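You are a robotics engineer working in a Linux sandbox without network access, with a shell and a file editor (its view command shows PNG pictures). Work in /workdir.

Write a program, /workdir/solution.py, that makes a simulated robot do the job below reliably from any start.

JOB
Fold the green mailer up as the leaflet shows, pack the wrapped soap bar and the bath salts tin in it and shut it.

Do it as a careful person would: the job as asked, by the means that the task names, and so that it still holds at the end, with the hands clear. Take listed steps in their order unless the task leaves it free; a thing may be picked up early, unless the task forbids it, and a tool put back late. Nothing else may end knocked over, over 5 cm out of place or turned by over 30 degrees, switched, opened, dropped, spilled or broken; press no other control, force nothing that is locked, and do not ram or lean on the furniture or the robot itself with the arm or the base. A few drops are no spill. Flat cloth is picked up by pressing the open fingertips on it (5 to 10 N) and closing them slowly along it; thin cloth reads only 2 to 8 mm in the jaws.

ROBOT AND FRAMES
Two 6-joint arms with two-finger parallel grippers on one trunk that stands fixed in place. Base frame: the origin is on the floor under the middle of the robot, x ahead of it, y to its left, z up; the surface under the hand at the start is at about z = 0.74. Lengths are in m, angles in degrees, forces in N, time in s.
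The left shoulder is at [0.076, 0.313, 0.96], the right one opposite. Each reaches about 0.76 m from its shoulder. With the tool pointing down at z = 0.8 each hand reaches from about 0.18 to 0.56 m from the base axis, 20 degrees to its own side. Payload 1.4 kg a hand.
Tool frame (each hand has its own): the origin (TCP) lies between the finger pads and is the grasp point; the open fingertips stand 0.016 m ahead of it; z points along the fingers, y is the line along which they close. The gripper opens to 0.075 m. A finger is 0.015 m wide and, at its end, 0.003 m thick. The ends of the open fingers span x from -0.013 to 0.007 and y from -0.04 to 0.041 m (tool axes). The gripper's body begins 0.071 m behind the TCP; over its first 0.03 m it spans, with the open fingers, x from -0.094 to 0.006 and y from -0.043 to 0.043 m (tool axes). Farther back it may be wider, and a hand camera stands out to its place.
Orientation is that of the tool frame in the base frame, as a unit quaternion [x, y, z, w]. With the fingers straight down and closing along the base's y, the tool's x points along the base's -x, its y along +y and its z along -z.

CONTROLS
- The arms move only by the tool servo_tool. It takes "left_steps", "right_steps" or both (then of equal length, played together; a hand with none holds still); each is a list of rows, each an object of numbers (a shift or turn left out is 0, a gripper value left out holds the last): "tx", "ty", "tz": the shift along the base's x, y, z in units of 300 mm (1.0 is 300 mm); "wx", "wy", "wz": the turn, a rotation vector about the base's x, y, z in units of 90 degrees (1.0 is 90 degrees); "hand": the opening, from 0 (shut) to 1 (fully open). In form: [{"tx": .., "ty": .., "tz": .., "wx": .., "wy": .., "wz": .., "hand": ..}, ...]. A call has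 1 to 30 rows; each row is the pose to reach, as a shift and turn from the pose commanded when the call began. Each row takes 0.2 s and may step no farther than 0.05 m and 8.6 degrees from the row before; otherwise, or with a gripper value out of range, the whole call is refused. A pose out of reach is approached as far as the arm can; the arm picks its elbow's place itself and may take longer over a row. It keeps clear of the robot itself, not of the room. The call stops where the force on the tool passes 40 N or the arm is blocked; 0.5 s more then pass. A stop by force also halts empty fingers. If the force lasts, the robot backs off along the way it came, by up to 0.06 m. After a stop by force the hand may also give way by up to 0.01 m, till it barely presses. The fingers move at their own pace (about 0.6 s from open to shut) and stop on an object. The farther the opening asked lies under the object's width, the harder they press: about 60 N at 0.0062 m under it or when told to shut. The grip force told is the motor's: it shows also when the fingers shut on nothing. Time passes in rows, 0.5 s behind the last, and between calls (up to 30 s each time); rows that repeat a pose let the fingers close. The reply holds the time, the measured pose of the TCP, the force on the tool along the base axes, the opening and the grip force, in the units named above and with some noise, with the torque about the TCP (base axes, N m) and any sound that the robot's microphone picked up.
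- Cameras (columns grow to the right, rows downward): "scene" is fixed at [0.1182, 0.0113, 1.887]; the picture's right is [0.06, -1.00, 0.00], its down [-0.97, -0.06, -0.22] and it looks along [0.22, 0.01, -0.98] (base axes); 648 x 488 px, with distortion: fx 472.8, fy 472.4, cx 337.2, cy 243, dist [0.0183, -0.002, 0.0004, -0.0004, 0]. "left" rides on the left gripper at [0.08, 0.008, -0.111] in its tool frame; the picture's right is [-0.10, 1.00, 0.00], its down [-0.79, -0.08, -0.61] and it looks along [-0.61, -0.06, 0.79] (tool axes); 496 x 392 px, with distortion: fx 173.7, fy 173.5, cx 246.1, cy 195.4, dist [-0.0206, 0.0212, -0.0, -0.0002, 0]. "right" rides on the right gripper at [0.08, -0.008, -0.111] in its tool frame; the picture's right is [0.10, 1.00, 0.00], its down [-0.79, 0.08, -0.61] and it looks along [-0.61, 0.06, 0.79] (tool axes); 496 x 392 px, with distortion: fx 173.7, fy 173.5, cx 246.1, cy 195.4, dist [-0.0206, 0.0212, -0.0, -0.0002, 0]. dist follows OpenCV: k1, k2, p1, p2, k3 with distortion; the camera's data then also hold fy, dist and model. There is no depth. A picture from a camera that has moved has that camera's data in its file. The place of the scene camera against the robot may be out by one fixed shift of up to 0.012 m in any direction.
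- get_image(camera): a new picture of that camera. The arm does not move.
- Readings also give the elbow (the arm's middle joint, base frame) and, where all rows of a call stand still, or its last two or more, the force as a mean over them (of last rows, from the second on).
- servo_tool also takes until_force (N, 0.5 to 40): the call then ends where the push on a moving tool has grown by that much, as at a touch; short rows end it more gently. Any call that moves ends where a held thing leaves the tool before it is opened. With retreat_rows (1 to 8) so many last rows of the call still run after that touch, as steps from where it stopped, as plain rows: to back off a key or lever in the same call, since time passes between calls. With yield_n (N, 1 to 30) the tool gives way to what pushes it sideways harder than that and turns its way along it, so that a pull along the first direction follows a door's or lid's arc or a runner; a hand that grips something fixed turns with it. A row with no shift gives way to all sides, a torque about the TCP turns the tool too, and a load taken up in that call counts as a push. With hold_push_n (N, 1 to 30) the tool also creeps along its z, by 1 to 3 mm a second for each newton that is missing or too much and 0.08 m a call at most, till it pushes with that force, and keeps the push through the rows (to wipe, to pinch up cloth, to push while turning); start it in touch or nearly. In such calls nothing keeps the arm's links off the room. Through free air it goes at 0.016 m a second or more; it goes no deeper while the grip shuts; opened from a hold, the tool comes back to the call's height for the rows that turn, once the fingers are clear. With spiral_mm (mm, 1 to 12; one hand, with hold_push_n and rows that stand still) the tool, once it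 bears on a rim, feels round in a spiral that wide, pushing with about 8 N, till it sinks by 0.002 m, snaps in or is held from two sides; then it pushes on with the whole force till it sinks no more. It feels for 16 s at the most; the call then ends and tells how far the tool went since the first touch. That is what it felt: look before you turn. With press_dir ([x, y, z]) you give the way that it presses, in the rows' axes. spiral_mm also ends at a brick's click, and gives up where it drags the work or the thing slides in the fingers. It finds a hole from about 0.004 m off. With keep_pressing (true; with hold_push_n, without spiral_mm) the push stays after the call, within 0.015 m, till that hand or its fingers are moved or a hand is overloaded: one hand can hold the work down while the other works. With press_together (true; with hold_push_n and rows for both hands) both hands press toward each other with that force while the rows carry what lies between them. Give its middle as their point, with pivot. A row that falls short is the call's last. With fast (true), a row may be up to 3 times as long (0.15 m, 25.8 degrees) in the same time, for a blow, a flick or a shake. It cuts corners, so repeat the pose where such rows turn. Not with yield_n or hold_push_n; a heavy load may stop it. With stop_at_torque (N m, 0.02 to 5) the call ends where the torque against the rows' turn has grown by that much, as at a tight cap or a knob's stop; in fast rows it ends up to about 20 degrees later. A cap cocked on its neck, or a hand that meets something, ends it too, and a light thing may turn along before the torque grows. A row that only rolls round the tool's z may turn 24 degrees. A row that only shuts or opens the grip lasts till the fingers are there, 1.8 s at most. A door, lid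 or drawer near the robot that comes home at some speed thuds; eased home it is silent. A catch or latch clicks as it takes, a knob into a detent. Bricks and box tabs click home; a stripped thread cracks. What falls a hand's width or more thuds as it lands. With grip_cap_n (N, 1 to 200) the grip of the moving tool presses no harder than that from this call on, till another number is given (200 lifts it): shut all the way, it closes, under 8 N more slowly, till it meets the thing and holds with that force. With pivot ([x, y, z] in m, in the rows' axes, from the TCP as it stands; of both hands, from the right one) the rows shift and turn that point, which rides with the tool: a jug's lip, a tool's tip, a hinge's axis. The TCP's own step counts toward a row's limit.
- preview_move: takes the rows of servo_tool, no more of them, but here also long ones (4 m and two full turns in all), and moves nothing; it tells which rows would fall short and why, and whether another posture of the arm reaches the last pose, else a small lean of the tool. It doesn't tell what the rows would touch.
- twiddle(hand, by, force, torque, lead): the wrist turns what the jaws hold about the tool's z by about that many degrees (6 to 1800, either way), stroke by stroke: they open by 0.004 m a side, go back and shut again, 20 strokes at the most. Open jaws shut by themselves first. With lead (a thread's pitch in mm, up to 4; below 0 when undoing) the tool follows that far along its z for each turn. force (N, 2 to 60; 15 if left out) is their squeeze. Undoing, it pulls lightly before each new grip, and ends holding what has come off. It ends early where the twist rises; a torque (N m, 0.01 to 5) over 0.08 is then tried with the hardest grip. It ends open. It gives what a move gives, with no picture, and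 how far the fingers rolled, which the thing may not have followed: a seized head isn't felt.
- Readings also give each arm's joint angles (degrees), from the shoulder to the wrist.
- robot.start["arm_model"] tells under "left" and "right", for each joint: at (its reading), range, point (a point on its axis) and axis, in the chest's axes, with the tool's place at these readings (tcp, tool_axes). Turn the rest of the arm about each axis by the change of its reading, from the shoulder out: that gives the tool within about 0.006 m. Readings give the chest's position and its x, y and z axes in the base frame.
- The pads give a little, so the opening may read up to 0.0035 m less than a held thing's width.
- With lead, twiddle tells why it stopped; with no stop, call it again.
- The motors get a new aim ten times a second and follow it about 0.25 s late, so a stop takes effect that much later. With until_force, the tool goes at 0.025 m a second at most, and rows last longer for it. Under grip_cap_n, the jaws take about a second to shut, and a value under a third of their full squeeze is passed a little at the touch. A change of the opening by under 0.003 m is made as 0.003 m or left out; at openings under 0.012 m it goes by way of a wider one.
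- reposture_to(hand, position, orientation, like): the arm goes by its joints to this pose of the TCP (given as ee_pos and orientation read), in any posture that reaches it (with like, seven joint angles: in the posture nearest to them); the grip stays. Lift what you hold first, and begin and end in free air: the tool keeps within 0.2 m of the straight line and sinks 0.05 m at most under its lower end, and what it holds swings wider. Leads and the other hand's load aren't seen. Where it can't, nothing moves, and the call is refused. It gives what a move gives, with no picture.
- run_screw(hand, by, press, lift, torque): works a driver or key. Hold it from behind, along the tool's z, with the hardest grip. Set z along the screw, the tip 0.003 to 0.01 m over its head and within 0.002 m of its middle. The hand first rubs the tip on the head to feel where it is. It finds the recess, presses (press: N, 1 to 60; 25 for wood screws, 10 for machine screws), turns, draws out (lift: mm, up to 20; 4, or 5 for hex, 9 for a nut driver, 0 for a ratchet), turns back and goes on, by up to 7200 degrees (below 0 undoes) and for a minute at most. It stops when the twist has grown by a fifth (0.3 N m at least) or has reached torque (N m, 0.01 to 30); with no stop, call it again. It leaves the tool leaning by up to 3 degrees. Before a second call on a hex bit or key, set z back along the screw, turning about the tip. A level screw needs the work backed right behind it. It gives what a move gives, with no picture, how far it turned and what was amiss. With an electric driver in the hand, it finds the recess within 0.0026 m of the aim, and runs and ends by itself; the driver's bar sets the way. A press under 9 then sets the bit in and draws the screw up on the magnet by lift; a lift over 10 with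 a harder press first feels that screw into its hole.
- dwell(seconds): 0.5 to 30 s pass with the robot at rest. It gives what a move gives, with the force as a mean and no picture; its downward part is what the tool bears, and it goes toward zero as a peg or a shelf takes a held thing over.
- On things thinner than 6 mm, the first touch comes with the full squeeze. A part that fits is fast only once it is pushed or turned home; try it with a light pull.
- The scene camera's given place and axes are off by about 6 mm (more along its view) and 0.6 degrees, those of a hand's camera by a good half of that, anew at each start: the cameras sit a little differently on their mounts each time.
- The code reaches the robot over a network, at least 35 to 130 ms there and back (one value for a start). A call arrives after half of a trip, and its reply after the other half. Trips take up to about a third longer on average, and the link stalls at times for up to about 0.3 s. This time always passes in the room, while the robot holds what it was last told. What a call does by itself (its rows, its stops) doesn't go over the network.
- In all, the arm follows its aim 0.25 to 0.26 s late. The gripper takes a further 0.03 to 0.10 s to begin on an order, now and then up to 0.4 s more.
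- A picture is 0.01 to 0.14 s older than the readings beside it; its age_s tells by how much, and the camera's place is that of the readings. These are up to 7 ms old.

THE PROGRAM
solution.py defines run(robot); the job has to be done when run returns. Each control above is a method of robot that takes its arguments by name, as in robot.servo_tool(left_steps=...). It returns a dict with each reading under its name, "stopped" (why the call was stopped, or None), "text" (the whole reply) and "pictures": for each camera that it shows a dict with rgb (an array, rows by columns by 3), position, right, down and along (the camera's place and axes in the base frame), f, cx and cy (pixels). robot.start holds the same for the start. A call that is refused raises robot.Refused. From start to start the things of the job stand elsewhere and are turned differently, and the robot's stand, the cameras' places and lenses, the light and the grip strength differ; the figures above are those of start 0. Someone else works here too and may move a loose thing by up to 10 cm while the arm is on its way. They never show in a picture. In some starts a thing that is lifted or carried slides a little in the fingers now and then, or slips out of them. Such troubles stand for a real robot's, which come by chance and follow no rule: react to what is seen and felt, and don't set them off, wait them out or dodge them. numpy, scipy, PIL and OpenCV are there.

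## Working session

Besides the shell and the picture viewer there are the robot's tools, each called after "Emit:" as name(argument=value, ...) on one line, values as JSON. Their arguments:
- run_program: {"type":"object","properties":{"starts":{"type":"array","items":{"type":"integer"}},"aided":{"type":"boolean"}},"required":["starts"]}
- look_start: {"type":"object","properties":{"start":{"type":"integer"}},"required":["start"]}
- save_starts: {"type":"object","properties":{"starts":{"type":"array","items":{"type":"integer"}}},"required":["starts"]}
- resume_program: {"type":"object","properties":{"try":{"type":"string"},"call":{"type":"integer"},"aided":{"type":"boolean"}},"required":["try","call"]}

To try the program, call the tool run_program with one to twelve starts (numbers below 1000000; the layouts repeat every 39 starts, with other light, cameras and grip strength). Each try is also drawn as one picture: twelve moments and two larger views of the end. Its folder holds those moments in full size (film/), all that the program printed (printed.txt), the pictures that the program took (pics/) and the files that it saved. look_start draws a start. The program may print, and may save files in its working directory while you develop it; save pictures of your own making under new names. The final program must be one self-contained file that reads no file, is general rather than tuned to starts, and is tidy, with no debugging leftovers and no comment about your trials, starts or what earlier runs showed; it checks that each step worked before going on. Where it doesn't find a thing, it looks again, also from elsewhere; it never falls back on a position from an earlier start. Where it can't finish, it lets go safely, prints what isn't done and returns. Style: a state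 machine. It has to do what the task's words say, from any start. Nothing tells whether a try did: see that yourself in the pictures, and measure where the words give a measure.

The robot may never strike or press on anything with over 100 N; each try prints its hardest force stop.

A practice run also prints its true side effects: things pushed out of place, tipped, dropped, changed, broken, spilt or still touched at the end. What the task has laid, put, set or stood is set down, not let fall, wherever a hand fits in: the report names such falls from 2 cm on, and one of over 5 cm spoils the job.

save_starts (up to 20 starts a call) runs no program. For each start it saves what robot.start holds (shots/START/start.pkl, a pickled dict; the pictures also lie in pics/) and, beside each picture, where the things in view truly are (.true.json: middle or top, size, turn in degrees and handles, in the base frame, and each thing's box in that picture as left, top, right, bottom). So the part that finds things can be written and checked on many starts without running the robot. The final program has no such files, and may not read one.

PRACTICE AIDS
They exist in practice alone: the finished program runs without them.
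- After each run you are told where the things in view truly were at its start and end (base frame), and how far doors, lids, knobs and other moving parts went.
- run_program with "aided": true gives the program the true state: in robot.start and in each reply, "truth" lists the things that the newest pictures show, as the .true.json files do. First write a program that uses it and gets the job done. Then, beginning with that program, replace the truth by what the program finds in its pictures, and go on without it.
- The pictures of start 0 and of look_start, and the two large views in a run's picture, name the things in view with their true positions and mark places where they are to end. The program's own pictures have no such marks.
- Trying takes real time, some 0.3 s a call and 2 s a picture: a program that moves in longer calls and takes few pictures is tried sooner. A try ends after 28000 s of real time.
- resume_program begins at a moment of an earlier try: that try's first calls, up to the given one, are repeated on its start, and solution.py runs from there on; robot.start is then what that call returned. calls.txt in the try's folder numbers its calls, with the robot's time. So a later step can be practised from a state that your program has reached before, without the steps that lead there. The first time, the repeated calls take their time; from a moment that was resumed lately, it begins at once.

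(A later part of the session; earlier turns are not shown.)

```bash
cd /workdir && cat src/e_model.py src/g_job.py src/h_fold.py
```

```text
# ---------------------------------------------------------------- the mailer's shape

def _panels():
    """The flat blank in mm, x to the right and y toward the lid.

    For each panel: the panel it hangs on, a point of its crease, the crease's axis, its outline.
    """
    ear = [(88.4, 58.5), (137, 58.5), (139.5, 61), (139.5, 101), (115, 114.5), (88.4, 116.5)]
    notch = [(-10.5, -117.6), (-7.4, -110.2), (0, -107.1), (7.4, -110.2), (10.5, -117.6)]
    corner = [(77.7, 227.3), (77.7, 263), (76, 271.5), (71.2, 279), (64, 283.8), (55.5, 285.5)]
    panels = {
        'base': (None, None, None, [(-90.8, -56), (90.8, -56), (90.8, 56), (-90.8, 56)]),
        'front': ('base', (0, -56), (-1, 0), [(-88.4, -56), (-88.4, -117.6), *notch, (88.4, -117.6), (88.4, -56)]),
        'back': ('base', (0, 56), (1, 0), [(-88.4, 56), (88.4, 56), (88.4, 118), (-88.4, 118)]),
        'lid': ('back', (0, 118), (1, 0), [(-82.6, 118), (82.6, 118), (82.6, 227.3), (-82.6, 227.3)]),
        'tuck': ('lid', (0, 227.3), (1, 0), corner + [(-x, y) for x, y in corner[::-1]])}
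    for side, s in (('R', 1), ('L', -1)):
        for name, parent, x, outline in (
                ('outer', 'base', 90.8, [(90.8, -56), (152.8, -56), (152.8, 56), (90.8, 56)]),
                ('top', 'outer' + side, 152.8, [(152.8, -53.6), (157.6, -53.6), (157.6, 53.6), (152.8, 53.6)]),
                ('inner', 'top' + side, 157.6, [(157.6, -53.6), (217, -50.5), (217, 50.5), (157.6, 53.6)]),
                ('earF', 'front', 88.4, [(x, -y) for x, y in ear[::-1]]),
                ('earB', 'back', 88.4, ear),
                ('wing', 'lid', 82.6, [(82.6, 122), (95, 124), (110, 134), (124, 150), (135.5, 167), (135.5, 204),
                                       (82.6, 223.5)])):
            panels[name + side] = (parent, (s * x, 0), (0, -s), [(s * a, b) for a, b in outline[::s]])
    return panels


PANELS = _panels()
NAMES = list(PANELS)
OUTLINE = {name: np.array([mm(x, y, 0) for x, y in panel[3]]) for name, panel in PANELS.items()}


def _along(outline, step):
    """Points along an outline, and its direction at each."""
    points, ways = [], []
    for a, b in zip(outline, np.roll(outline, -1, 0)):
        count = max(1, int(np.linalg.norm(b - a) / step))
        points += [a + (b - a) * (k + 0.5) / count for k in range(count)]
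        ways += [unit(b - a)] * count
    return np.array(points), np.array(ways)


_RIMS = [_along(OUTLINE[name], 0.005) for name in NAMES]
RIM, RIM_WAY = (np.vstack(part) for part in zip(*_RIMS))
RIM_PANEL = np.concatenate([np.full(len(points), i) for i, (points, _) in enumerate(_RIMS)])
FINE_OUTLINE = {name: np.array([a + (b - a) * k / 4 for a, b in zip(Q, np.roll(Q, -1, 0)) for k in range(4)])
                for name, Q in OUTLINE.items()}


class Mailer:
    """The mailer's pose and the angle of each crease, in degrees from flat."""

    def __init__(self, pose, angles=None):
        self.pose = pose
        self.angles = {name: 0.0 for name in NAMES[1:]} | (angles or {})
        self.panels = {'base': pose}
        for name, (parent, point, axis, _) in list(PANELS.items())[1:]:
            R, point = turn((*axis, 0), self.angles[name]), mm(*point, 0)
            self.panels[name] = self.panels[parent] @ Pose(point - R @ point, R)

    @staticmethod
    def lying(x, y, yaw, angles=None):
        return Mailer(Pose((x, y, TABLE + CARD / 2), rz(yaw)), angles)

    @property
    def yaw(self):
        return heading(self.pose.R[:, 0])

    def folded(self, **angles):
        return Mailer(self.pose, self.angles | angles)

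    def at(self, x, y, z=0.0, panel='base'):
        """The place of a point given in mm in a panel's flat coordinates."""
        return self.panels[panel](mm(x, y, z))

    def way(self, x, y, z=0.0, panel='base'):
        return self.panels[panel].R @ vec(x, y, z)

    def rim(self, chosen=slice(None)):
        R = np.array([self.panels[name].R for name in NAMES])[RIM_PANEL[chosen]]
        t = np.array([self.panels[name].t for name in NAMES])[RIM_PANEL[chosen]]
        return np.einsum('nij,nj->ni', R, RIM[chosen]) + t, np.einsum('nij,nj->ni', R, RIM_WAY[chosen])

    def silhouette(self, view, names=NAMES):
        mask = np.zeros((view.h, view.w), np.uint8)
        for name in names:
            points = (view.pose.inverse() @ self.panels[name])(FINE_OUTLINE[name])
            points = points[points[:, 2] > 0.01]
            if len(points) > 2:
                cv2.fillPoly(mask, [np.round(view.lens(points) * 16).astype(np.int32)], 1, shift=4)
        return mask


# ---------------------------------------------------------------- the job

HAND = {-1: 'left', 1: 'right'}
CREASE = 0.8                  # a crease's stiffness, in N m per radian and metre
YIELD, SET = 15.0, 0.6        # a crease keeps about this share of what it is bent beyond this angle
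CREASE_LENGTH = {name: np.ptp(OUTLINE[name] @ vec(*PANELS[name][2], 0)) for name in NAMES[1:]}


def steps(first, last, size):
    return np.linspace(first, last, max(1, int(np.ceil(abs(last - first) / size))) + 1)


def between(table, at):
    """The row of a table of rows by number, interpolated."""
    return [np.interp(at, list(table), column) for column in np.transpose(list(table.values()))]


def hand_axes(yaw, out=0.0, roll=0.0):
    """Fingers down with the camera on the side opposite the heading yaw; out tilts them toward that heading."""
    return rz(yaw) @ ry(-out) @ rx(roll) @ DOWN


class Job:
    def __init__(self, robot):
        self.rig = Rig(robot)
        self.box = None

    def park_key(self, name, grip=None):
        side = self.rig.arms[name].side
        return Key((0.27, side * 0.36, 0.95), hand_axes(-side * 25), grip)

    def park(self, *names, grip=None):
        self.rig.move(speed=0.2, settle=1, **{name: self.park_key(name, grip) for name in names or SIDES})

    def survey(self):
        rig = self.rig
        self.park(grip=OPENING)
        views = [rig.look(name) for name in ('scene', *SIDES)]
        blank, score = search_blank(views)
        note('search', blank.pose.t, blank.yaw, score)
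        shots = []
        for name in SIDES:
            side = rig.arms[name].side
            for x, y, z, yaw, out, roll in ((0.33, 0.10, 0.92, -20, 0, 0), (0.30, 0.02, 0.86, 10, 20, -15),
                                            (0.40, 0.02, 0.87, -50, 15, 15), (0.36, -0.03, 0.86, -90, 25, 0),
                                            (0.28, 0.04, 0.85, -100, -5, -15), (0.38, 0.12, 0.85, -110, 10, 25),
                                            (0.35, 0.14, 0.85, -45, -10, -10)):
                rig.move(speed=0.2, settle=2, **{name: Key((x, side * y, z), hand_axes(side * yaw, out, side * roll))})
                shots.append(rig.look(name))
            self.park(name)
        self.box = calibrate(rig, blank, shots)
        scene = rig.look('scene')
        if locate_camera(scene, self.box, (16, 10, 5, 3, 3)) is not None:
            rig.scene_pose = scene.pose
        note('blank', self.box.pose.t, self.box.yaw, 'scene', scene.pose.minus(scene.told))
        return shots


    # ------------------------------------------------------------ hand poses about the mailer

    def axes(self, s, lean):
        """The axes of the hand on side s, for lean = (outward, toward the robot, twist).

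        Upright and untwisted, the fingers close across the mailer's width and the camera is toward the robot;
        twisted by 90 degrees, the camera is on the hand's own side.
        """
        return self.box.pose.R @ rx(lean[1]) @ ry(s * lean[0]) @ rz(s * lean[2]) @ aim(-UP, (0, -1, 0))

    def key(self, s, x, y, z, lean, grip=0.0, **more):
        """A key at a place given in mm in the mailer's axes, with x counted toward the hand's own side."""
        return Key(self.box.at(s * x, y, z), self.axes(s, lean), grip, **more)

    def go(self, s, keys, **more):
        self.rig.move(**{HAND[s]: keys}, **more)

    def ready(self, s, grip=0.0):
        return self.key(s, 215, -30, 150, (25, 10, 45), grip)

    @staticmethod
    def backed(key, by):
        """The key drawn back along the fingers."""
        return Key(key.pose(vec(0, 0, -by)), key.pose.R, key.grip)

    def pin(self, s, x, y, lean, force, via=()):
        """Holds the base down with the shut fingers."""
        self.go(s, [*via, self.key(s, x, y, 40, lean), self.key(s, x, y, 12, lean),
                    self.key(s, x, y, 3, lean, speed=0.04), self.key(s, x, y, 1, lean, push=-force * UP, wait=1)])

    def let_up(self, s):
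        """The keys that take the pressing fingers off without dragging what they press on."""
        pose = self.rig.tip(HAND[s])
        return [Key(pose.t, pose.R, push=self.rig.keys[HAND[s]].push / 3), Key(pose.t + 0.015 * UP, pose.R)]

    # ------------------------------------------------------------ folding

    def tip_up(self, s, panel, edge, normal, lean, stages, force):
        """Bends an edge up off the table by friction: the overhanging fingers push against it and rise quickly.

        stages are the creases' angles on the way.
        """
        box, R = self.box, self.axes(s, lean)
        out = box.way(*unit((s * normal[0], normal[1], 0)))

        def key(point, gap, push=0.0, down=0.0, speed=0.03, wait=0):
            return Key(point + out * gap / 1000, R, 0.0, -push * out - down * UP, wait, speed)

        now = box.at(s * edge[0], edge[1], 0, panel)
        below = (now[2] - TABLE - 0.002) * UP
        foot, path = now - below, [box.folded(**stage).at(s * edge[0], edge[1], 0, panel) - below for stage in stages]
        gap = 2 + 1000 * below[2] * 0.3
        self.go(s, [key(foot + 0.06 * UP, gap + 9, speed=None), key(foot + 0.012 * UP, gap + 9, speed=0.1),
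                    key(foot, gap + 8), key(foot, gap + 8, 0, 3)])
        self.go(s, [key(foot, 2, force, 3), key(foot, 2, force, 0.5, wait=1)])
        self.go(s, [*[key(point, 2, force, speed=0.07) for point in path], key(path[-1], 2, force, wait=1),
                    key(path[-1], 6, speed=0.1), key(path[-1], 30, speed=0.1)])

    def on_face(self, s, panel, plan, angle, rest, gap=0.0, speed=0.06):
        """The key at which the shut fingers hold a panel at this angle by its outer face.

        plan gives, for some angles, the hand's lean and the point of the panel that the fingertips bear on.
        """
        bent = self.box.folded(**{panel: angle})
        *lean, x, y = between(plan, angle)
        _, crease, axis, outline = PANELS[panel]
        lever = abs(np.cross((*axis, 0), mm(s * x, y, 0) - mm(*crease, 0))[2])
        sprung = np.clip(angle - rest, 0, YIELD + (1 - SET) * (angle - YIELD)) if angle > 0 else 0
        force = CREASE * CREASE_LENGTH[panel] * np.radians(sprung) / lever
        return Key(bent.at(s * x, y, -3.5 - gap, panel), self.axes(s, lean), 0.0, force * bent.way(0, 0, 1, panel),
                   speed=speed)

    def press_over(self, s, panel, plan, start, end):
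        """With the fingers behind a panel: folds it from start to end, and lets it spring back gently."""
        rest, sprung_to = self.box.angles[panel], SET * (end - YIELD) - 22
        self.go(s, [self.on_face(s, panel, plan, a, rest) for a in steps(start, end, 8)])
        self.rig.trim(HAND[s], self.box.folded(**{panel: end}).way(0, 0, 1, panel)[None])
        self.peek(s, f'pressed {panel} {end}')
        back = [self.on_face(s, panel, plan, a, sprung_to + 22, speed=0.09) for a in steps(end, sprung_to, 10)]
        self.go(s, [*back, self.backed(back[-1], 0.07)])

    def fold(self, s, panel, plan, end):
        """Reaches behind a panel that stands off the table and folds it to this angle."""
        rest = self.box.angles[panel]
        behind = self.on_face(s, panel, plan, rest - 6, rest, gap=8)
        self.go(s, [self.backed(behind, 0.07), behind], settle=0)
        self.press_over(s, panel, plan, rest - 6, end)
```

```bash
cd /workdir && cat src/f_see.py exp/dev.py exp/ops.py mk.py lg last
```

```text
# ---------------------------------------------------------------- seeing the mailer

GREEN, NOT_GREEN = 0.10, 0.07          # greenness of the board at least, and of the room at most


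def outline_matches(view, mailer, reach):
    """Finds the green outline within reach pixels of where the model has it.

    Gives the rim points that were found, their places in the picture and the outward normals there.
    """
    points, ways = mailer.rim()
    uv = view.project(points)
    along = view.project(points + ways * 1e-3) - uv
    normals = along[:, ::-1] * vec(1, -1) / (np.linalg.norm(along, axis=1)[:, None] + 1e-9)
    mask = mailer.silhouette(view).astype(np.float32)
    outer, inner = sample(mask, np.stack([uv + 3 * normals, uv - 3 * normals]))
    normals[outer > inner] *= -1
    seen = np.flatnonzero((np.abs(outer - inner) > 0.9) & view.inside(uv, 4))
    if not len(seen):
        return seen, uv[seen], normals[seen]
    uv, normals = uv[seen], normals[seen]
    s, k = np.arange(-reach - 3, reach + 3.01, 0.5), 6
    line = uv[:, None] + normals[:, None] * s[None, :, None]
    green, colour = sample(view.green, line), sample(view.colour, line)
    edge = (green[:, :-2 * k] > GREEN) & (green[:, 2 * k:] < NOT_GREEN) & \
        (colour[:, 2 * k:, 1] > 0.8 * colour[:, :-2 * k, 1])
    score = edge * (green[:, k - 2:-k - 2] - green[:, k + 2:-k + 2]) * np.exp(-0.5 * (s[k:-k] / reach) ** 2)
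    best, rows = score.argmax(1), np.arange(len(seen))
    found = score[rows, best] > 0.02
    window = colour[rows[:, None], best[:, None] + np.arange(2 * k + 1)]
    step = window[:, 0] - window[:, -1]
    share = np.einsum('nkc,nc->nk', window - window[:, -1:], step) / ((step * step).sum(1)[:, None] + 1e-6)
    offset = s[best] + (np.clip(share, -0.2, 1.2).sum(1) - 0.5) * 0.5
    return seen[found], (uv + normals * offset[:, None])[found], normals[found]


def search_blank(views):
    """The flat blank's place on the table, from its green shape, and how well that fits (1 is perfect)."""
    cell, x0, y0, size = 0.005, -0.15, -0.7, 280
    X, Y = np.meshgrid(x0 + cell * np.arange(size), y0 + cell * np.arange(size), indexing='ij')
    grid = np.stack([X, Y, np.full_like(X, TABLE)], -1)
    votes, counts = np.zeros((2, size, size), np.float32)
    for view in views:
        uv = view.project(grid)
        green, light = sample(view.green, uv), sample(view.soft[..., 1], uv)
        known = view.inside(uv) & ((green > GREEN) | (light > 0.6 * np.median(view.soft[..., 1])))
        votes += known * np.where(green > GREEN, 1.0, -0.6)
        counts += known
    evidence = (votes / np.maximum(counts, 1)).astype(np.float32)
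    best, half = (-1.0,), 68
    for yaw in range(-180, 180, 4):
        shape = np.zeros((2 * half + 1,) * 2, np.float32)
        for outline in OUTLINE.values():
            cells = (outline @ rz(yaw).T)[:, 1::-1] / cell + half
            cv2.fillPoly(shape, [np.round(cells * 16).astype(np.int32)], 1, shift=4)
        pattern = 2 * shape - cv2.dilate(shape, np.ones((9, 9)))
        score = cv2.matchTemplate(evidence, pattern, cv2.TM_CCORR) / shape.sum()
        i, j = np.unravel_index(score.argmax(), score.shape)
        best = max(best, (float(score[i, j]), x0 + (i + half) * cell, y0 + (j + half) * cell, yaw))
    return Mailer.lying(*best[1:]), best[0]


def locate_camera(view, mailer, reaches=(24, 16, 10, 5, 3, 3)):
    """Fits the view's pose to the mailer.  Gives the weight matrix of that fit, or None for a poor one."""
    prior, x = view.pose, np.zeros(6)
    for reach in reaches:
        chosen, uv, normals = outline_matches(view, mailer, reach)
        points = mailer.rim(chosen)[0]

        def misfit(x):
            return np.r_[((view.project(points, prior.nudged(x)) - uv) * normals).sum(1), x / np.repeat([0.02, 0.1], 3)]

        fit = least_squares(misfit, x, loss='cauchy', f_scale=reach / 5, x_scale=0.01, max_nfev=15)
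        x = fit.x
        view.pose = prior.nudged(x)
    if (np.abs(fit.fun[:-6]) < 0.8).sum() < 90:
        view.pose = prior
        return None
    return fit.jac.T @ fit.jac


FINGER_MARK = mm(6.3, 0, 15.2)          # midway between the two places where the fingers look 3 mm thick


def fingertips(views, mount):
    """Where the middle between the open fingertips lies in the camera's axes, or None if they are not made out."""
    step = 0.25
    Y, Z = np.meshgrid(np.arange(-60, 60, step), np.arange(36, -4, -step))
    uv = views[0].lens(mount.inverse()(np.stack([np.full_like(Y, 6.0), Y, Z], -1) / 1000))
    found = []
    for view in views:
        light, rays = sample(view.colour[..., 1], uv), []
        for side in (-1, 1):
            columns = np.abs(Y[0] - side * 39) < 17
            patch, y = light[:, columns], Y[0, columns]
            around = np.r_[patch[:120, :12].ravel(), patch[:120, -12:].ravel(), patch[:20].ravel()]
            ground, finger = np.median(around), np.percentile(patch[-50:], 15)
            dark = (ground - patch) / max(ground - finger, 1)
            dark = dark * cv2.dilate((dark > 0.5).astype(np.uint8), np.ones((21, 21)))
            widths = dark.sum(1) * step
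            thin = np.flatnonzero(widths[:-10] < 3.0)
            if len(thin) and around.std() < 0.25 * (ground - finger):
                row = thin.max()
                band = dark[row:row + 8].sum(0)
                z = np.interp(3.0, widths[row:row + 2], Z[row:row + 2, 0])
                ray = mm(6, band @ y / (band.sum() + 1e-9), z) - mount.t
                rays.append(ray / ray[2])
        if len(rays) == 2:
            found.append(mount.R.T @ (rays[0] + rays[1]) / 2 * 0.078 / (rays[1][1] - rays[0][1]))
    return np.median(found, axis=0) if len(found) > 1 else None


def calibrate(rig, blank, views):
    """Fits both arms' errors and the blank's place to hand pictures of the flat blank.  Gives the blank."""
    marks = {name: fingertips([v for v in views if v.name == name], rig.arms[name].told_mount) for name in SIDES}
    spread = np.r_[np.radians([1.2, 1.0, 1.0, 1.5, 1.5, 1.5]), [0.004] * 3, np.radians([0.5] * 3), np.radians([0.3] * 4)]
    floor = np.diag(np.r_[[0.0006] * 3, np.radians([0.15] * 3)] ** 2)
    shots = []
    for view in views:
        weight = locate_camera(view, blank)
        if weight is not None:
            whiten = np.linalg.inv(np.linalg.cholesky(np.linalg.inv(weight) * 1.5 + floor))
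            shots.append((view, blank.pose.inverse() @ view.pose, whiten))
    if min(sum(view.name == name for view, _, _ in shots) for name in SIDES) < 4:
        raise Trouble('too few good pictures of the blank')

    def unpack(x):
        return blank.pose.nudged(np.r_[x[:2] * 0.03, 0, 0, 0, x[2] * 0.1]), \
            {'left': x[3:19] * spread, 'right': x[19:] * spread}

    def misfit(x):
        pose, errors = unpack(x)
        out = [x]
        for view, relative, whiten in shots:
            camera = rig.arms[view.name].camera_pose(view.q, view.lag, errors[view.name])
            out.append(whiten @ camera.minus(pose @ relative))
        for name, mark in marks.items():
            if mark is not None:
                out.append((rig.arms[name].mount(errors[name])(mark) - FINGER_MARK) / 0.0004)
        return np.concatenate(out)

    fit = least_squares(misfit, np.zeros(35), loss='soft_l1', f_scale=2.0, max_nfev=25)
    pose, errors = unpack(fit.x)
    for name, arm in rig.arms.items():
        arm.errors = errors[name]
        arm.tip_in_camera = arm.mount(arm.errors).inverse() @ TIP
        rig.keys[name] = rig.here(name)
    for view in views:
        view.pose = rig.arms[view.name].camera_pose(view.q, view.lag)
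    note('calibrated', len(shots), 'rms', np.sqrt((fit.fun[35:] ** 2).mean()), marks, fit.x)
    return Mailer(pose)


import pickle, builtins, base64, time, zlib
np.set_printoptions(precision=4, suppress=True, linewidth=220)
def note(*a):
    with open('log.txt','a') as f: builtins.print(*a,file=f)
TNAME={'front wall':'front','back wall':'back','lid':'lid','tuck flap':'tuck'}
for _s,_n in (('right','R'),('left','L')):
    for _a,_b in (('outer wall','outer'),('wall top','top'),('inner wall','inner'),('front ear','earF'),('back ear','earB'),('lid wing','wing')): TNAME[f'{_s} {_a}']=_b+_n
class Spy:
    """dev: counts calls, keeps the truth"""
    def __init__(s,robot,start=None,n=0): s.r=robot; s.start=start or robot.start; s.n=n; s.truth={}; s.fresh={}; s.Refused=robot.Refused
    def __getattr__(s,k):
        if k.startswith('__') or k=='r': raise AttributeError(k)
        def f(**kw):
            out=getattr(s.r,k)(**kw); s.n+=1
            if k=='servo_tool':
                s.fresh={}
                for l in out['text'].split('\n'):
                    if not l.startswith(('clock','left_','right_','chest','left joints','right joints')): note('   TEXT',s.n,l)
            for t in out.get('truth',[]) if k=='get_image' else []:
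                n=t['name'].replace('green mailer ',''); n=TNAME.get(n,n); s.truth[n]=t; s.fresh[n]=t
            return out
        return f
    def __getstate__(s): return {k:v for k,v in s.__dict__.items() if k not in('r','Refused')}
    def __setstate__(s,d): s.__dict__.update(d)
def tstr(T):
    m=T.get('green mailer'); s=f"M {m['centre']} yaw {m['yaw']} tilt {m['tilt']} " if m else ''
    return s+' '.join(f"{k}={T[k]['now']:.0f}" for k in NAMES if k in T and abs(T[k]['now'])>=0.5)
def tell(job,tag='',cams=('scene',)):
    vs=[job.rig.look(c) for c in cams]; note(f'[{job.rig.robot.n}]',tag,tstr(job.rig.robot.fresh)); return vs
def rep(job,name,tag=''):
    rig=job.rig; e=rig.tip(name).minus(rig.keys[name].pose)
    loc=job.box.pose.inverse()(rig.tip(name).t)*1000 if job.box is not None else ''
    note(f'   [{rig.robot.n}]',tag,name,'tip',np.round(rig.tip(name).t,4),'box',np.round(loc,1),'err',np.round(e[:3]*1000,1),np.round(np.degrees(e[3:]),1),'F',rig.reply[name+'_ft_force'],'w',rig.width(name))
def true_box(job):
    T=job.rig.robot.truth; m=T['green mailer']
    return Mailer.lying(*m['centre'][:2],m['yaw'],{k:T[k]['now'] for k in NAMES[1:] if k in T})
def _enc(o):
    if type(o).__name__ in ('Pose','Arm','Rig','Key','Mailer','Job','Spy','Edge','Thing'):
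        return {'__cls__':type(o).__name__,'d':{k:_enc(v) for k,v in (o.__getstate__() if isinstance(o,Spy) else o.__dict__).items() if k not in('start','views')}}
    if isinstance(o,dict): return {k:_enc(v) for k,v in o.items() if k not in('pictures',)}
    if isinstance(o,(list,tuple)): return type(o)(_enc(v) for v in o)
    return o
def _dec(o):
    if isinstance(o,dict) and '__cls__' in o:
        c=globals()[o['__cls__']]; x=c.__new__(c); x.__dict__.update({k:_dec(v) for k,v in o['d'].items()}); return x
    if isinstance(o,dict): return {k:_dec(v) for k,v in o.items()}
    if isinstance(o,(list,tuple)): return type(o)(_dec(v) for v in o)
    return o
def save(job,tag=''):
    n=job.rig.robot.n; pickle.dump(_enc(job),open(f'state_{n}.pkl','wb')); note(f'SAVED call {n} t={job.rig.reply["clock"]}',tag)
def begin(robot):
    if STATE is None: return Job(Spy(robot))
    job=_dec(pickle.loads(zlib.decompress(base64.b64decode(STATE)))); job.rig.robot.r=robot; job.rig.robot.Refused=robot.Refused; return job
_look=Rig.look
def _look2(self,name):
    v=_look(self,name); n=self.robot.n
    pickle.dump(dict(name=name,rgb=v.rgb,t=v.pose.t,R=v.pose.R,f=v.f,c=v.c,k=v.k,truth=dict(self.robot.fresh),tips={h:(self.tip(h).t,self.tip(h).R,self.width(h)) for h in SIDES},q={h:self.arms[h].q for h in SIDES}),open(f'view_{n:04d}_{name}.pkl','wb'))
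    return v
Rig.look=_look2
def run(robot):
    job=begin(robot)
    try: main(job)
    except Exception:
        import traceback; note(traceback.format_exc())
    save(job,'end')
def true_pose(job):
    T=job.rig.robot.truth; m=T['green mailer']; F=job.rig.robot.fresh
    yaw=m['yaw']
    ax=[(F[k]['pivot'],mm(*p,0)) for k,p in (('outerL',(-90.8,0)),('outerR',(90.8,0))) if k in F]
    if len(ax)==2: yaw=(yaw+yaw+wrap(heading(np.subtract(ax[1][0],ax[0][0]))-yaw))/2
    return Mailer.lying(*m['centre'][:2],yaw).pose
def sync(job,tag='',cams=('scene',)):
    """dev: the box from the truth"""
    vs=tell(job,tag,cams); T=job.rig.robot.truth
    if not hasattr(job,'shift'): job.shift=job.box.pose@true_pose(job).inverse()
    job.box=Mailer(job.shift@true_pose(job),{k:T[k]['now'] for k in NAMES[1:] if k in T}); return vs
def _peek(job,s,tag):
    tell(job,tag,(HAND[s],)); rep(job,HAND[s])
Job.peek=_peek
def obs(job,tag=''):
    sync(job,tag,('left','right','scene'))
def fine(job,*names): note('     ',' '.join(f"{k}={job.rig.robot.truth[k]['now']}" for k in names))
#!/usr/bin/env python3
"""mk.py exp.py [state.pkl] : builds a development solution.py"""
import sys,glob,base64,zlib,os
src=''.join(open(f).read() for f in sorted(glob.glob('/workdir/src/[a-y]_*.py')))
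st='None' if len(sys.argv)<3 else repr(base64.b64encode(zlib.compress(open(sys.argv[2],'rb').read())).decode())
ops=open('/workdir/exp/ops.py').read() if os.path.exists('/workdir/exp/ops.py') else ''
open('/workdir/solution.py','w').write(src+open('/workdir/exp/dev.py').read()+f'\nSTATE={st}\n'+ops+open(sys.argv[1]).read())
compile(open('/workdir/solution.py').read(),'solution.py','exec')
#!/bin/bash
# lg [n]: logs of the last run(s)
for d in $(ls -d /workdir/runs/* | grep "$(ls -d /workdir/runs/* | tail -1 | sed 's/_start.*//')"); do echo "== $d"; cat $d/log.txt | cut -c1-${1:-230}; done
#!/bin/bash
# last cols scale [glob] : montage of the last run's pictures
d=$(ls -d /workdir/runs/* | tail -1)
python3 /workdir/tmp/mont.py /workdir/tmp/m.png $1 $2 $(ls $d/pics/${3:-*}.png | tail -${4:-12})
```

```bash
cd /workdir && cat tmp/plan.py tmp/dry.py tmp/base.py; for e in 41 42 44 46 48 49 50 53; do echo "#### e$e"; cat exp/e$e.py; done
```

```text
exec(open('/workdir/tmp/base.py').read())
import itertools
from scipy.spatial import cKDTree
START=startof(8)
ARMS={n:Arm(n,START) for n in SIDES}
HAND={-1:'left',1:'right'}
_cl={}
def cloud(opening=0.0):
    k=round(opening*1000)
    if k in _cl: return _cl[k]
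    P=[]; g=k/2
    for z in np.r_[0:24:3,24:72:4]:
        x0=np.interp(z,[0,20,40,52,62,72],[-7,-26,-47,-64,-94,-94]); th=np.interp(z,[0,20,40,55,72],[2.5,8,15,24,24])
        for s in (-1,1):
            for x in np.linspace(x0,6,max(3,int((6-x0)/5))): P+=[(x,s*(g+th),-z)]+([(x,s*g,-z)] if k>4 else [])
            for y in np.linspace(0,th,max(2,int(th/5))): P+=[(x0,s*(g+y),-z),(6,s*(g+y),-z)]
    for z in (72,80,88,97):
        w=max(44,g+24) if z<81 else 44
        for x in np.linspace(-94,6,18): P+=[(x,w,-z),(x,-w,-z)]
        for y in np.linspace(-w,w,16): P+=[(-94,y,-z),(6,y,-z)]
    for x in np.linspace(-94,6,12):
        for y in np.linspace(-44,44,10): P+=[(x,y,-72)]
    for z in range(100,230,8):
        r=30 if z<160 else 40
        for a in range(0,360,20): P.append((-44+r*cos(a),r*sin(a),-z))
    for z in (105,112,120):
        for y in (-20,-10,0,10,20): P.append((-94,y,-z))
    for x in range(-14,70,6): P.append((x,0,-133))
    for d in itertools.product((-1,0,1),repeat=3):
        if any(d): P.append(tuple(vec(82,0,-131)+17*unit(d)))
    _cl[k]=np.array(P)/1000; return _cl[k]
def polydist(P,Q):
    """distance of 2d points to polygon (0 inside)"""
    A=Q[:,:2]; B=np.roll(A,-1,0); d=B-A; w=P[:,None,:]-A[None]
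    t=np.clip((w*d).sum(-1)/(d*d).sum(-1),0,1); dist=np.linalg.norm(w-t[...,None]*d,axis=-1).min(1)
    c=((A[:,1]>P[:,None,1])!=(B[:,1]>P[:,None,1]))&(w[...,0]<d[:,0]*w[...,1]/(d[:,1]+1e-15))
    return np.where(c.sum(1)%2==1,0,dist)
_GR={}
for _n in NAMES:
    Q=OUTLINE[_n]; lo=Q[:,:2].min(0)-0.06; hi=Q[:,:2].max(0)+0.06
    X,Y=np.meshgrid(np.arange(lo[0],hi[0],0.001),np.arange(lo[1],hi[1],0.001),indexing='ij')
    _GR[_n]=(lo,polydist(np.c_[X.ravel(),Y.ravel()],Q).reshape(X.shape))
def pdist(P,box,n):
    L=box.panels[n].inverse()(P); lo,G=_GR[n]; ij=np.clip(np.round((L[:,:2]-lo)*1000).astype(int),0,np.array(G.shape)-1)
    return np.hypot(G[ij[:,0],ij[:,1]],L[:,2])*1000-1
def clear(pose,opening,box,touch=(),others=(),tipzone=-1):
    """dict of clearances in mm; panels in touch are only checked against the hand beyond the tip zone"""
    C=cloud(opening); P=pose(C); far=C[:,2]<-tipzone; out={}
    for n in NAMES:
        if n=='base' or (abs(box.panels[n].R[2,2]-1)<1e-4 and box.panels[n](OUTLINE[n][0])[2]<TABLE+0.002): continue
        D=pdist(P,box,n); out[n]=D.min() if n not in touch or D.min()<1.5 else D[C[:,2]<-0.022].min()+3
    out["table"]=(P[C[:,2]<-0.02,2].min()-TABLE-0.002)*1000
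    for tree in others: out['hand']=tree.query(P[::3],distance_upper_bound=0.1)[0].min()*1000-12
    return out
def tree(pose,opening=0): return cKDTree(pose(cloud(opening)))
def lean(box,s,side=0,front=0,twist=0):
    return box.pose.R@rx(front)@ry(s*side)@rz(s*twist)@aim((0,0,-1),(0,-1,0))
_seed={}
def room(name,pose):
    arm=ARMS[name]; a=heading(pose(mm(-44,0,-200))-vec(0.06,arm.side*0.3,0))
    if name not in _seed: _seed[name]=arm.angles_for(Pose((0.33,arm.side*0.1,0.85),hand_axes(-arm.side*40)),arm.q)[0]
    q,r=arm.angles_for(pose,_seed[name])
    return min(r,(175-np.degrees(q[2]))*0.5),np.degrees(q)
def search(s,path,grid,others=(),top=8,need=None,test=None):
    """path: list of (point, opening, box, touch); the same orientation all along"""
    res=[]
    for o in itertools.product(*grid):
        worst=(99,'')
        if test and not test(lean(path[0][2],s,*o)): continue
        for p,g,b,touch in path:
            c=clear(Pose(p,lean(b,s,*o)),g,b,touch,others); n=min(c,key=c.get); worst=min(worst,(c[n],n))
            if worst[0]<1: break
        if worst[0]<1: continue
        r=min(room(HAND[s],Pose(p+vec(dx,0,0),lean(b,s,*o)))[0] for p,g,b,touch in (path[0],path[len(path)//2],path[-1]) for dx in (-0.012,0.012))
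        if r>2: res.append((min(worst[0],r*1.5,20)+0.02*(min(worst[0],40)+min(r,30)),o,round(worst[0],1),worst[1],round(r,1)))
    res.sort(reverse=True)
    for r in res[:top]: print('  ',r[1:])
    if not res: print('   none')
    return res
def draw(items,fn='/workdir/tmp/m.png',sc=1.1):
    """items: list of (box,[(pose,opening)])"""
    rows=[]
    for box,hands in items:
        ims=[]
        for ax,org in (((0,1),(230,300)),((0,2),(230,330)),((1,2),(230,330))):
            im=np.full((int(400*sc),int(460*sc),3),255,np.uint8)
            def uv(P):
                L=box.pose.inverse()(P)*1000; return np.round(np.c_[org[0]+L[:,ax[0]],org[1]-(100 if ax==(0,1) else 0)-L[:,ax[1]]]*sc).astype(np.int32)
            for n in NAMES: cv2.polylines(im,[uv(box.panels[n](OUTLINE[n]))],True,(0,130,0),1,cv2.LINE_AA)
            for (pose,g),c in zip(hands,((0,0,200),(200,0,0),(0,160,220),(200,0,200))):
                for p in uv(pose(cloud(g))): cv2.circle(im,tuple(map(int,p)),1,c,-1)
            ims.append(im)
        rows.append(np.hstack(ims))
    cv2.imwrite(fn,np.vstack(rows))
B0=Mailer.lying(0.36,0,-90)
def ori(frames,a):
    F=np.array(frames,float); return [np.interp(a,F[:,0],F[:,k]) for k in (1,2,3)]
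def check(s,fn,frames,angs,others=(),verbose=True):
    """fn(a)->(point,opening,box,touch)"""
    out=[]; 
    for a in angs:
        p,g,b,touch=fn(a); pose=Pose(p,lean(b,s,*ori(frames,a)))
        c=clear(pose,g,b,touch,others); n=min(c,key=c.get); r=min(room(HAND[s],Pose(p+vec(dx,0,0),pose.R))[0] for dx in (-0.01,0.01))
        out.append((a,round(c[n]),n,round(r)))
    if verbose: print(frames,' '.join(f'{a}:{c}{n}/{r}' for a,c,n,r in out))
    return out
def optimise(s,fn,frames,angs,others=(),iters=300,cap=14):
    rng=np.random.default_rng(0)
    def score(F):
        o=check(s,fn,F,angs,others,False); v=np.array([min(c,r*1.2,cap) for a,c,n,r in o]); A=np.array(F,float)
        return v.min()+0.5*v.mean()-0.01*np.abs(np.diff(A[:,1:],axis=0)).sum()
    best=score(frames); F=np.array(frames)
    for i in range(iters):
        G=F.copy(); k=rng.integers(len(F)); d=rng.integers(-2,3,3)*5*(1+(i%5==0)); 
        if i%3==0: G[:,1:]+=d
        else: G[k,1:]+=d
        sc=score(G.tolist())
        if sc>best: best,F=sc,G
    check(s,fn,[tuple(f) for f in F.tolist()],angs,others); return F
def _cyl(a,b,r,n=12):
    u=unit(b-a); e=unit(np.cross(u,(0.3,0.5,0.8))); f=np.cross(u,e); L=np.linalg.norm(b-a)
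    P=[a+u*t+r*(e*cos(k)+f*sin(k)) for t in np.linspace(0,L,max(2,int(L/0.015))) for k in range(0,360,360//n)]
    return P+[c+0.5*r*(e*cos(k)+f*sin(k)) for c in (a,b) for k in range(0,360,60)]
def armcloud(name,pose):
    r,q=room(name,pose); _,P,A=ARMS[name].chain(np.radians(q))
    fore=unit(P[2]-P[3]); n=np.cross(A[3],fore); n*=np.sign(n[2]); el=P[2]+0.06*n-0.06*fore
    return np.array(_cyl(P[4],P[4]-0.06*A[4],0.031)+_cyl(P[3]-0.036*A[3],P[3]+0.036*A[3],0.031)+_cyl(P[3],P[4],0.028)+_cyl(P[3],el,0.032)+_cyl(el,P[2],0.045)+_cyl(P[2]-0.05*A[2],P[2]+0.05*A[2],0.035)+_cyl(P[2],P[1],0.035)),r
def whole(s,pose,opening=0):
    A,r=armcloud(HAND[s],pose); return np.vstack([pose(cloud(opening)),A]),r
def full(s,pose,opening,box,touch=(),other=None):
    """clearances incl. the arm; other = cKDTree of the other arm"""
    c=clear(pose,opening,box,touch); A,r=armcloud(HAND[s],pose)
    for n in c:
        if n!='table': c[n]=min(c[n],pdist(A,box,n).min())
    c['table']=min(c['table'],(A[:,2].min()-TABLE)*1000)
    if other is not None: c['arm']=min(99,other.query(np.vstack([pose(cloud(opening))[::2],A]),distance_upper_bound=0.12)[0].min()*1000)
    return c,r
def wtree(s,pose,opening=0): return cKDTree(whole(s,pose,opening)[0])
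def short(c,r,lim=25): return f"r{r:.0f} "+','.join(f'{k}{v:.0f}' for k,v in sorted(c.items(),key=lambda kv:kv[1]) if v<lim or k=='arm')
def pushed(s,pose,force):
    """the commanded pose for a push"""
    arm=ARMS[HAND[s]]; q=np.radians(room(HAND[s],pose)[1]); return arm.tip_pose(q+arm.give(q,np.array(force,float)))
def finecloud(opening=0.0):
    P=[]; g=opening*500
    for z in np.arange(0,73,1.0):
        x0=np.interp(z,[0,20,40,52,62,72],[-7,-26,-47,-64,-94,-94]); th=np.interp(z,[0,20,40,55,72],[2.5,8,15,24,24])
        for s in (-1,1):
            P+=[(x,s*(g+th),-z) for x in np.linspace(x0,6,max(3,int((6-x0)/1.5)))]
            P+=[(x,s*(g+y),-z) for y in np.linspace(0,th,max(2,int(th/2))) for x in (x0,6)]
    return np.array(P)/1000
FC=finecloud()
def contact(pose,box,panel,side=1,C=FC):
    """first contact of the hand coming from the panel's outer (side=1) face: flat x,y, and by how far it leads the tip's middle"""
    L=box.panels[panel].inverse()(pose(C)); ins=polydist(L[:,:2],OUTLINE[panel])==0
    if not ins.any(): return None
    L=L[ins]*1000; i=(side*L[:,2]).argmax(); t=box.panels[panel].inverse()(pose.t)*1000
    return np.round([L[i,0],L[i,1],side*(L[i,2]-t[2])]).astype(int).tolist()
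"""dry.py exp.py state.pkl : runs main(job) without the robot; prints reach room and clearances per move"""
exec(open('/workdir/tmp/plan.py').read())
src=open('/workdir/exp/dev.py').read()
exec(src[:src.index('_look=Rig.look')].replace("def note(*a):\n    with open('log.txt','a') as f: builtins.print(*a,file=f)","note=print"))
DRY=True
job=_dec(pickle.load(open(sys.argv[2],'rb')))
for n in SIDES: ARMS[n]=job.rig.arms[n]
def nothing(*a,**k): return None
sync=obs=tell=rep=save=nothing; Job.peek=nothing
def arm_points(name,q,opening):
    arm=job.rig.arms[name]; _,P,A=arm.chain(q+arm.errors[:6])
    fore=unit(P[2]-P[3]); n=np.cross(A[3],fore); n*=np.sign(n[2]); el=P[2]+0.06*n-0.06*fore
    C=np.array(_cyl(P[4],P[4]-0.06*A[4],0.031)+_cyl(P[3]-0.036*A[3],P[3]+0.036*A[3],0.031)+_cyl(P[3],P[4],0.028)+_cyl(P[3],el,0.032)+_cyl(el,P[2],0.045)+_cyl(P[2]-0.05*A[2],P[2]+0.05*A[2],0.035)+_cyl(P[2],P[1],0.035))
    return arm.tip_pose(q)(cloud(opening)),C
cmd={n:(job.rig.arms[n].q+job.rig.arms[n].give(job.rig.arms[n].q,job.rig.keys[n].push),job.rig.width(n)) for n in SIDES}
T=[0.0]
def move(self,speed=0.15,settle=1,squeeze=None,**paths):
    paths={n:p if isinstance(p,list) else [p] for n,p in paths.items()}; rows=self.rows(paths,speed)
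    N=len(next(iter(rows.values()))); T[0]+=0.2*(N+settle)+0.6; worst={n:{} for n in paths}; rm={n:(99,0) for n in paths}; gap=(99,0)
    for i in range(N):
        for n in paths:
            arm=self.arms[n]; pose,g,push=rows[n][i]; arm.q,r=arm.angles_for(pose,arm.q); rm[n]=min(rm[n],(r,i))
            cmd[n]=(arm.q+arm.give(arm.q,push),cmd[n][1] if g is None else g); self.reply[n+'_width']=cmd[n][1]
            if job.box is not None:
                H,C=arm_points(n,arm.q,cmd[n][1]); P=np.vstack([H[cloud(cmd[n][1])[:,2]<-TIPZ],C])
                for k in NAMES[1:]:
                    if job.box.panels[k](OUTLINE[k])[:,2].max()>TABLE+0.004: worst[n][k]=min(worst[n].get(k,(99,0)),(pdist(P,job.box,k).min(),i))
                worst[n]['table']=min(worst[n].get('table',(99,0)),((P[:,2].min()-TABLE)*1000,i))
        if i%2==0 or i==N-1:
            A,B=(np.vstack(arm_points(n,*cmd[n]))[::2] for n in SIDES)
            gap=min(gap,(cKDTree(A).query(B,distance_upper_bound=0.1)[0].min()*1000,i))
            A,B=(np.vstack(arm_points(n,self.arms[n].q,cmd[n][1]))[::2] for n in SIDES)
            gap=min(gap,(cKDTree(A).query(B,distance_upper_bound=0.1)[0].min()*1000+0.01,i))
    for n,p in paths.items():
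        self.keys[n]=p[-1]; f=sys._getframe(1)
        while f.f_code.co_name in('go','<lambda>'): f=f.f_back
        print(f'{f.f_code.co_name}:{f.f_lineno} {n[0]} rows {N} room {rm[n][0]:.0f}@{rm[n][1]}'+(' !!!' if rm[n][0]<3 else ''),f'arm {gap[0]:.0f}@{gap[1]}'+(' !!!' if gap[0]<30 else '') if gap[0]<60 else '',' '.join(f'{k}{v[0]:.0f}@{v[1]}' for k,v in sorted(worst[n].items(),key=lambda kv:kv[1]) if v[0]<8))
TIPZ=0.022
Rig.move=move; Rig.trim=nothing; Rig.look=nothing
exec(open('/workdir/exp/ops.py').read().replace('Job.peek=_peek','').replace('def obs(','def _obs('))
exec(compile(open(sys.argv[1]).read(),sys.argv[1],'exec'))
main(job); print('time',round(T[0]))
import pickle,glob,sys,json
exec(''.join(open(f).read() for f in sorted(glob.glob('/workdir/src/[a-y]_*.py'))))
np.set_printoptions(precision=3,suppress=True,linewidth=200)
note=print
def loadview(f):
    d=pickle.load(open(f,'rb'))
    v=View(dict(rgb=d['rgb'],position=d['t'],right=d['R'][:,0],down=d['R'][:,1],along=d['R'][:,2],f=d['f'][0],fy=d['f'][1],cx=d['c'][0],cy=d['c'][1],dist=d['k']),d['name']); v.d=d
    if 'q' in d and d['name']!='scene': v.q=d['q'][d['name']]
    return v
def startof(s): return pickle.load(open(f'/workdir/shots/{s}/start.pkl','rb'))
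#### e41
def main(job):
    rig=job.rig; s=1; sync(job); b=job.box; l0=b.angles['lid']; W='wingR'; gam=-18
    def G(back,lid,wing,grip,F=0.0,low=0,out=0,**k):
        m=b.folded(back=back,lid=lid,**{W:wing})
        R=aim(m.way(-s*cos(gam),sin(gam),0,W),m.way(0,-1,0,W))
        return Key(m.at(s*(94+out*cos(gam)),178-out*sin(gam),-low,W),R,grip,F*m.way(0,0,1,'back'),**k)
    job.go(s,[G(0,l0,42,0.046,low=16,out=90),G(0,l0,42,0.046,low=16,out=45,speed=0.08),G(0,l0,42,0.046,low=16,out=3,speed=0.05)]); tell(job,'fork',('right',)); rep(job,'right')
    job.go(s,[G(3,l0+5,37,0.02,low=5,speed=0.04),G(5,l0+10,30,0.006,speed=0.04)]); 
    job.go(s,[G(5,l0+10,30,0.0,wait=5)],squeeze=40); tell(job,'gripped',('right','left')); rep(job,'right'); save(job)
    job.go(s,[G(a,l0+12,26,0.0,0.8) for a in steps(10,55,10)],speed=0.08); tell(job,'55',('right','left')); rep(job,'right')
    job.go(s,[G(a,l0+67-a,22,0.0,2.0) for a in steps(63,150,10)],speed=0.08); tell(job,'150',('right','left')); rep(job,'right'); save(job)
    job.go(s,[G(a,-60+(150-a)*0.55,np.interp(a,[80,150],[10,22]),0.0,np.interp(a,[80,150],[0,2])) for a in steps(145,80,10)],speed=0.08); tell(job,'80',('right','left')); rep(job,'right')
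    job.go(s,[G(80,-22,10,0.03,wait=3),G(80,-22,14,0.03,out=70)]); obs(job,'free'); save(job)
#### e42
def main(job):
    rig=job.rig; s=1; b=job.box; l0=b.angles['lid']; W='wingR'; gam=-18
    def G(back,lid,wing,grip,F=0.0,low=0,out=0,**k):
        m=b.folded(back=back,lid=lid,**{W:wing})
        R=aim(m.way(-s*cos(gam),sin(gam),0,W),m.way(0,-1,0,W))
        return Key(m.at(s*(94+out*cos(gam)),178-out*sin(gam),-low,W),R,grip,F*m.way(0,0,1,'back'),**k)
    job.go(s,[G(160,-68,22,0.0,3.5)],speed=0.08); rig.trim('right',b.folded(back=160).way(0,0,1,'back')[None]); tell(job,'160',('right','left')); rep(job,'right'); save(job)
    job.go(s,[G(a,-68+(160-a)*0.62,np.interp(a,[80,160],[0,22]),0.0,np.interp(a,[80,160],[0,2])) for a in steps(150,80,10)],speed=0.08); tell(job,'80',('right','left')); rep(job,'right')
    job.go(s,[G(80,-18,0,0.03,wait=3),G(80,-18,5,0.03,out=70)]); obs(job,'free'); save(job)
    job.box=job.box.folded(back=80,lid=-15) if 'DRY' in globals() else job.box
    job.go(s,[job.key(s,220,60,150,(50,0,20)),job.ready(s)])
    job.pin(-s,-12,14,(30,4,90),16,job.let_up(-s)); obs(job,'pinned C'); save(job)
    X=45; N=3.0
    rest=job.box.angles['front']; b=job.box
    leans={10:(14,4,90),40:(18,12,90),90:(24,20,90),130:(28,25,90)}
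    def ln(a): return [np.interp(a,list(leans),c) for c in np.transpose(list(leans.values()))]
    def key(a,gap,push=0,down=0,lift=0.0,speed=0.04,**k):
        bent=b.folded(front=a); p=bent.at(s*X,-117.6,0,'front')+b.way(0,-1,0)*gap/1000+(lift-0.008)*UP
        return Key(p,job.axes(s,ln(a)),0.0,push*b.way(0,1,0)-down*UP,speed=speed,**k)
    job.go(s,[key(rest,10,lift=0.07,speed=None),key(rest,10,lift=0.02,speed=0.08),key(rest,10),key(rest,10,0,1),key(rest,2,N,1),key(rest,2,N,0)]); rep(job,'right','in')
    job.go(s,[key(a,2,N) for a in steps(rest,40,5)]+[key(a,2,np.interp(a,[40,60],[N,2])) for a in steps(44,60,5)]); job.peek(s,'60'); save(job)
    job.go(s,[job.on_face(s,'front',(s*X,-106),leans,a,rest) for a in (70,80,90)]); job.peek(s,'90')
    job.press_over(s,'front',(s*X,-106),leans,90,152)
    obs(job,'front'); save(job)
#### e44
EARF={0:(20,25,90,131,-72),35:(25,22,90,131,-73),80:(38,12,85,130,-82),150:(36,0,80,127,-92)}
EARB={0:(65,-5,0,126,90),145:(30,50,0,126,90)}
def main(job):
    rig=job.rig; s=1; sync(job)
    job.go(s,[job.key(s,220,20,130,(35,10,45)),job.ready(s)])
    job.fold(s,'earFR',EARF,157); obs(job,'earF'); save(job)
    if 'DRY' in globals(): job.box=job.box.folded(earFR=85)
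    job.go(s,[job.key(s,215,-30,110,(0,10,0))])
    for i in range(1 if 'DRY' in globals() else 4):
        job.tip_up(s,'innerR',(217,-30),(1,0),(-20,10,0),[dict(topR=a/2,innerR=a/2) for a in (20,35,50)],5); obs(job,'flap up')
        if job.box.angles['innerR']+job.box.angles['topR']>9: break
    save(job)
#### e46
FRONT={10:(14,4,90,55,-106),40:(18,12,90,55,-106),90:(24,20,90,55,-106),130:(28,25,90,55,-106)}
def main(job):
    rig=job.rig; s=1; sync(job); S='R' if s>0 else 'L'
    job.go(s,[job.ready(s)])
    job.pin(-s,42,-10,(8,15,0),16,job.let_up(-s)+[job.key(-s,45,0,90,(15,2,90)),job.key(-s,42,-10,90,(8,15,0))]); obs(job,'pinned D'); save(job)
    r=job.box.angles['front']; k=job.on_face(s,'front',FRONT,r-5,r,gap=6)
    job.go(s,[job.backed(k,0.07),k]+[job.on_face(s,'front',FRONT,a,84) for a in (75,85,93)]); job.peek(s,'front pushed')
    job.go(s,[k,job.backed(k,0.07),job.ready(s)]); obs(job,'front'); save(job)
    b=job.box
    def bent(al,be):
        top=np.clip(be-110,0,90); return b.folded(**{'outer'+S:al,'top'+S:top,'inner'+S:be-top})
    def R(al,be,d,side,front,g=0.0,F=0.0,off=3.5,Y=-8,**k):
        m=bent(al,be); A=job.axes(s,(side,front,0)); out=A[:,1]*np.sign(A[:,1]@b.way(s,0,0))
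        if 'DRY' in globals(): job.box=m
        return Key(m.at(s*(157.6+d),Y,-off,'inner'+S)+out*g/2000,A,g/1000,F*m.way(0,0,1,'inner'+S),**k)
    def go(keys,tag,**k):
        job.go(s,keys,**k); tell(job,tag,('right',)); rep(job,'right')
    K=lambda x,y,z,l,**k: job.key(s,x,y,z,l,**k)
    job.go(s,[K(245,-20,60,(30,10,0)),K(236,-8,14,(54,10,0)),K(230,-8,4,(54,10,0),speed=0.04),K(200,-8,3,(54,10,0),speed=0.05),K(170,-8,4,(54,10,0),speed=0.05)])
    go([R(15,52,11,52,10,F=1.5),R(35,50,11,45,10,F=1.5),R(55,45,11,38,10,F=1.5),R(75,42,12,32,10,F=1.5),R(92,40,13,28,12,F=1.5)],'92',speed=0.06); save(job)
    go([R(92,42,42,22,14,g=56,F=1.0,off=2),R(90,65,42,20,15,g=56,F=1.5,off=2),R(90,90,42,20,15,g=56,F=2,off=1)],'be90',speed=0.06); save(job)
    go([R(90,112,42,12,15,g=51,F=2,off=1),R(90,135,42,5,15,g=41,F=3,off=1)],'be135',speed=0.04); save(job)
    go([R(90,150,42,2,15,g=30,F=3,off=1),R(90,165,42,0,15,g=19,F=2,off=1)],'be165',speed=0.03); save(job)
    k=K(88.4,-8,20,(0,15,0),wait=6); go([k],'pinch',squeeze=25); save(job)
    go([K(88.4,-8,20,(0,15,0),grip=0.04,wait=3)],'open')
    job.go(s,[K(88.4,-25,85,(0,15,0),grip=0.04),job.ready(s)]); obs(job,'free'); save(job)
#### e48
def main(job):
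    rig=job.rig; s=1
    def go(keys,tag,**k):
        job.go(s,keys,**k); tell(job,tag,('right',)); rep(job,'right')
    K=lambda x,y,z,l,g=0.009,**k: job.key(s,x,y,z,l,g,**k)
    if 'DRY' in globals(): job.box=job.box.folded(outerR=90,topR=60,innerR=120,earFR=90,earBR=90)
    go([K(88.4,-8,20,(0,15,0),wait=4),K(88.4,10,30,(0,35,0)),K(88.4,30,30,(0,52,0))],'leaned',speed=0.06); save(job)
    go([K(88.4,30,22,(0,52,0))],'20',speed=0.03)
    go([K(88.4,30,15,(0,52,0))],'10',speed=0.03)
    go([K(88.4,30,13,(0,52,0),push=-8*UP,wait=2)],'8N',speed=0.03); save(job)
    go([K(88.4,30,13,(0,52,0),push=-16*UP,wait=2)],'16N',speed=0.03); save(job)
    go([K(88.4,30,13,(0,52,0),0.0,push=-16*UP,wait=5)],'16N shut',speed=0.03,squeeze=25); save(job)
    go([K(88.4,30,20,(0,52,0),0.035,wait=3)],'open')
    job.go(s,[K(88.4,10,90,(0,40,0),0.035),job.ready(s)]); obs(job,'free'); save(job)
#### e49
def main(job):
    rig=job.rig; s=1
    def go(keys,tag,**k):
        job.go(s,keys,**k); tell(job,tag,('right',)); rep(job,'right')
    K=lambda x,y,z,l,g=0.009,**k: job.key(s,x,y,z,l,g,**k)
    go([K(90,30,13,(0,52,0),0.008,push=-16*UP,wait=3),K(91,34,13,(0,52,0),0.008,push=-22*UP,wait=2)],'22N',speed=0.03); save(job)
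    go([K(91,34,13,(0,52,0),0.0,push=-22*UP,wait=5)],'22N shut',speed=0.03,squeeze=25); save(job)
    go([K(91,34,13,(0,52,0),0.008,push=-22*UP,wait=3),K(91,38,13,(0,52,0),0.008,push=-27*UP,wait=2)],'27N',speed=0.03); save(job)
    go([K(91,38,13,(0,52,0),0.0,push=-27*UP,wait=5)],'27N shut',speed=0.03,squeeze=25); save(job)
    go([K(88.4,30,20,(0,52,0),0.0),K(88.4,30,20,(0,52,0),0.035,wait=3)],'open')
    job.go(s,[K(88.4,10,90,(0,40,0),0.035),job.ready(s)]); obs(job,'free'); save(job)
#### e50
def main(job):
    rig=job.rig; s=1
    def go(keys,tag,**k):
        job.go(s,keys,**k); tell(job,tag,('right',)); rep(job,'right')
    K=lambda x,y,z,l,g=0.009,**k: job.key(s,x,y,z,l,g,**k)
    go([K(85,29,20,(0,52,0),0.03,wait=5)],'open, pressed',speed=0.1)
    go([K(86,30,30,(0,52,0),0.035,wait=3)],'lifted')
    job.go(s,[K(88.4,10,90,(0,40,0),0.035),job.ready(s)]); obs(job,'free'); save(job)
#### e53
FRONT={10:(14,4,90,55,-106),40:(18,12,90,55,-106),90:(24,20,90,55,-106),130:(28,25,90,55,-104)}
def main(job):
    rig=job.rig; s=1; sync(job)
    job.go(s,[job.ready(s)])
    job.pin(-s,45,18,(20,0,90),16,job.let_up(-s)); obs(job,'pinned'); save(job)
    for end,hold in ((148,10),(148,30),(160,1),(160,10),(170,10)):
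        r=job.box.angles['front']; k=job.on_face(s,'front',FRONT,r-6,r,gap=6)
        job.go(s,[k]+[job.on_face(s,'front',FRONT,a,r) for a in steps(r,end,10)]); rig.trim('right',job.box.folded(front=end).way(0,0,1,'front')[None])
        job.peek(s,f'pressed {end}')
        if 'DRY' not in globals(): rig.robot.dwell(seconds=hold)
        job.go(s,[job.on_face(s,'front',FRONT,a,95,speed=0.05) for a in steps(end,72,10)]); sync(job,f'after {end} {hold}',('right',))
        if 'DRY' in globals(): break
```

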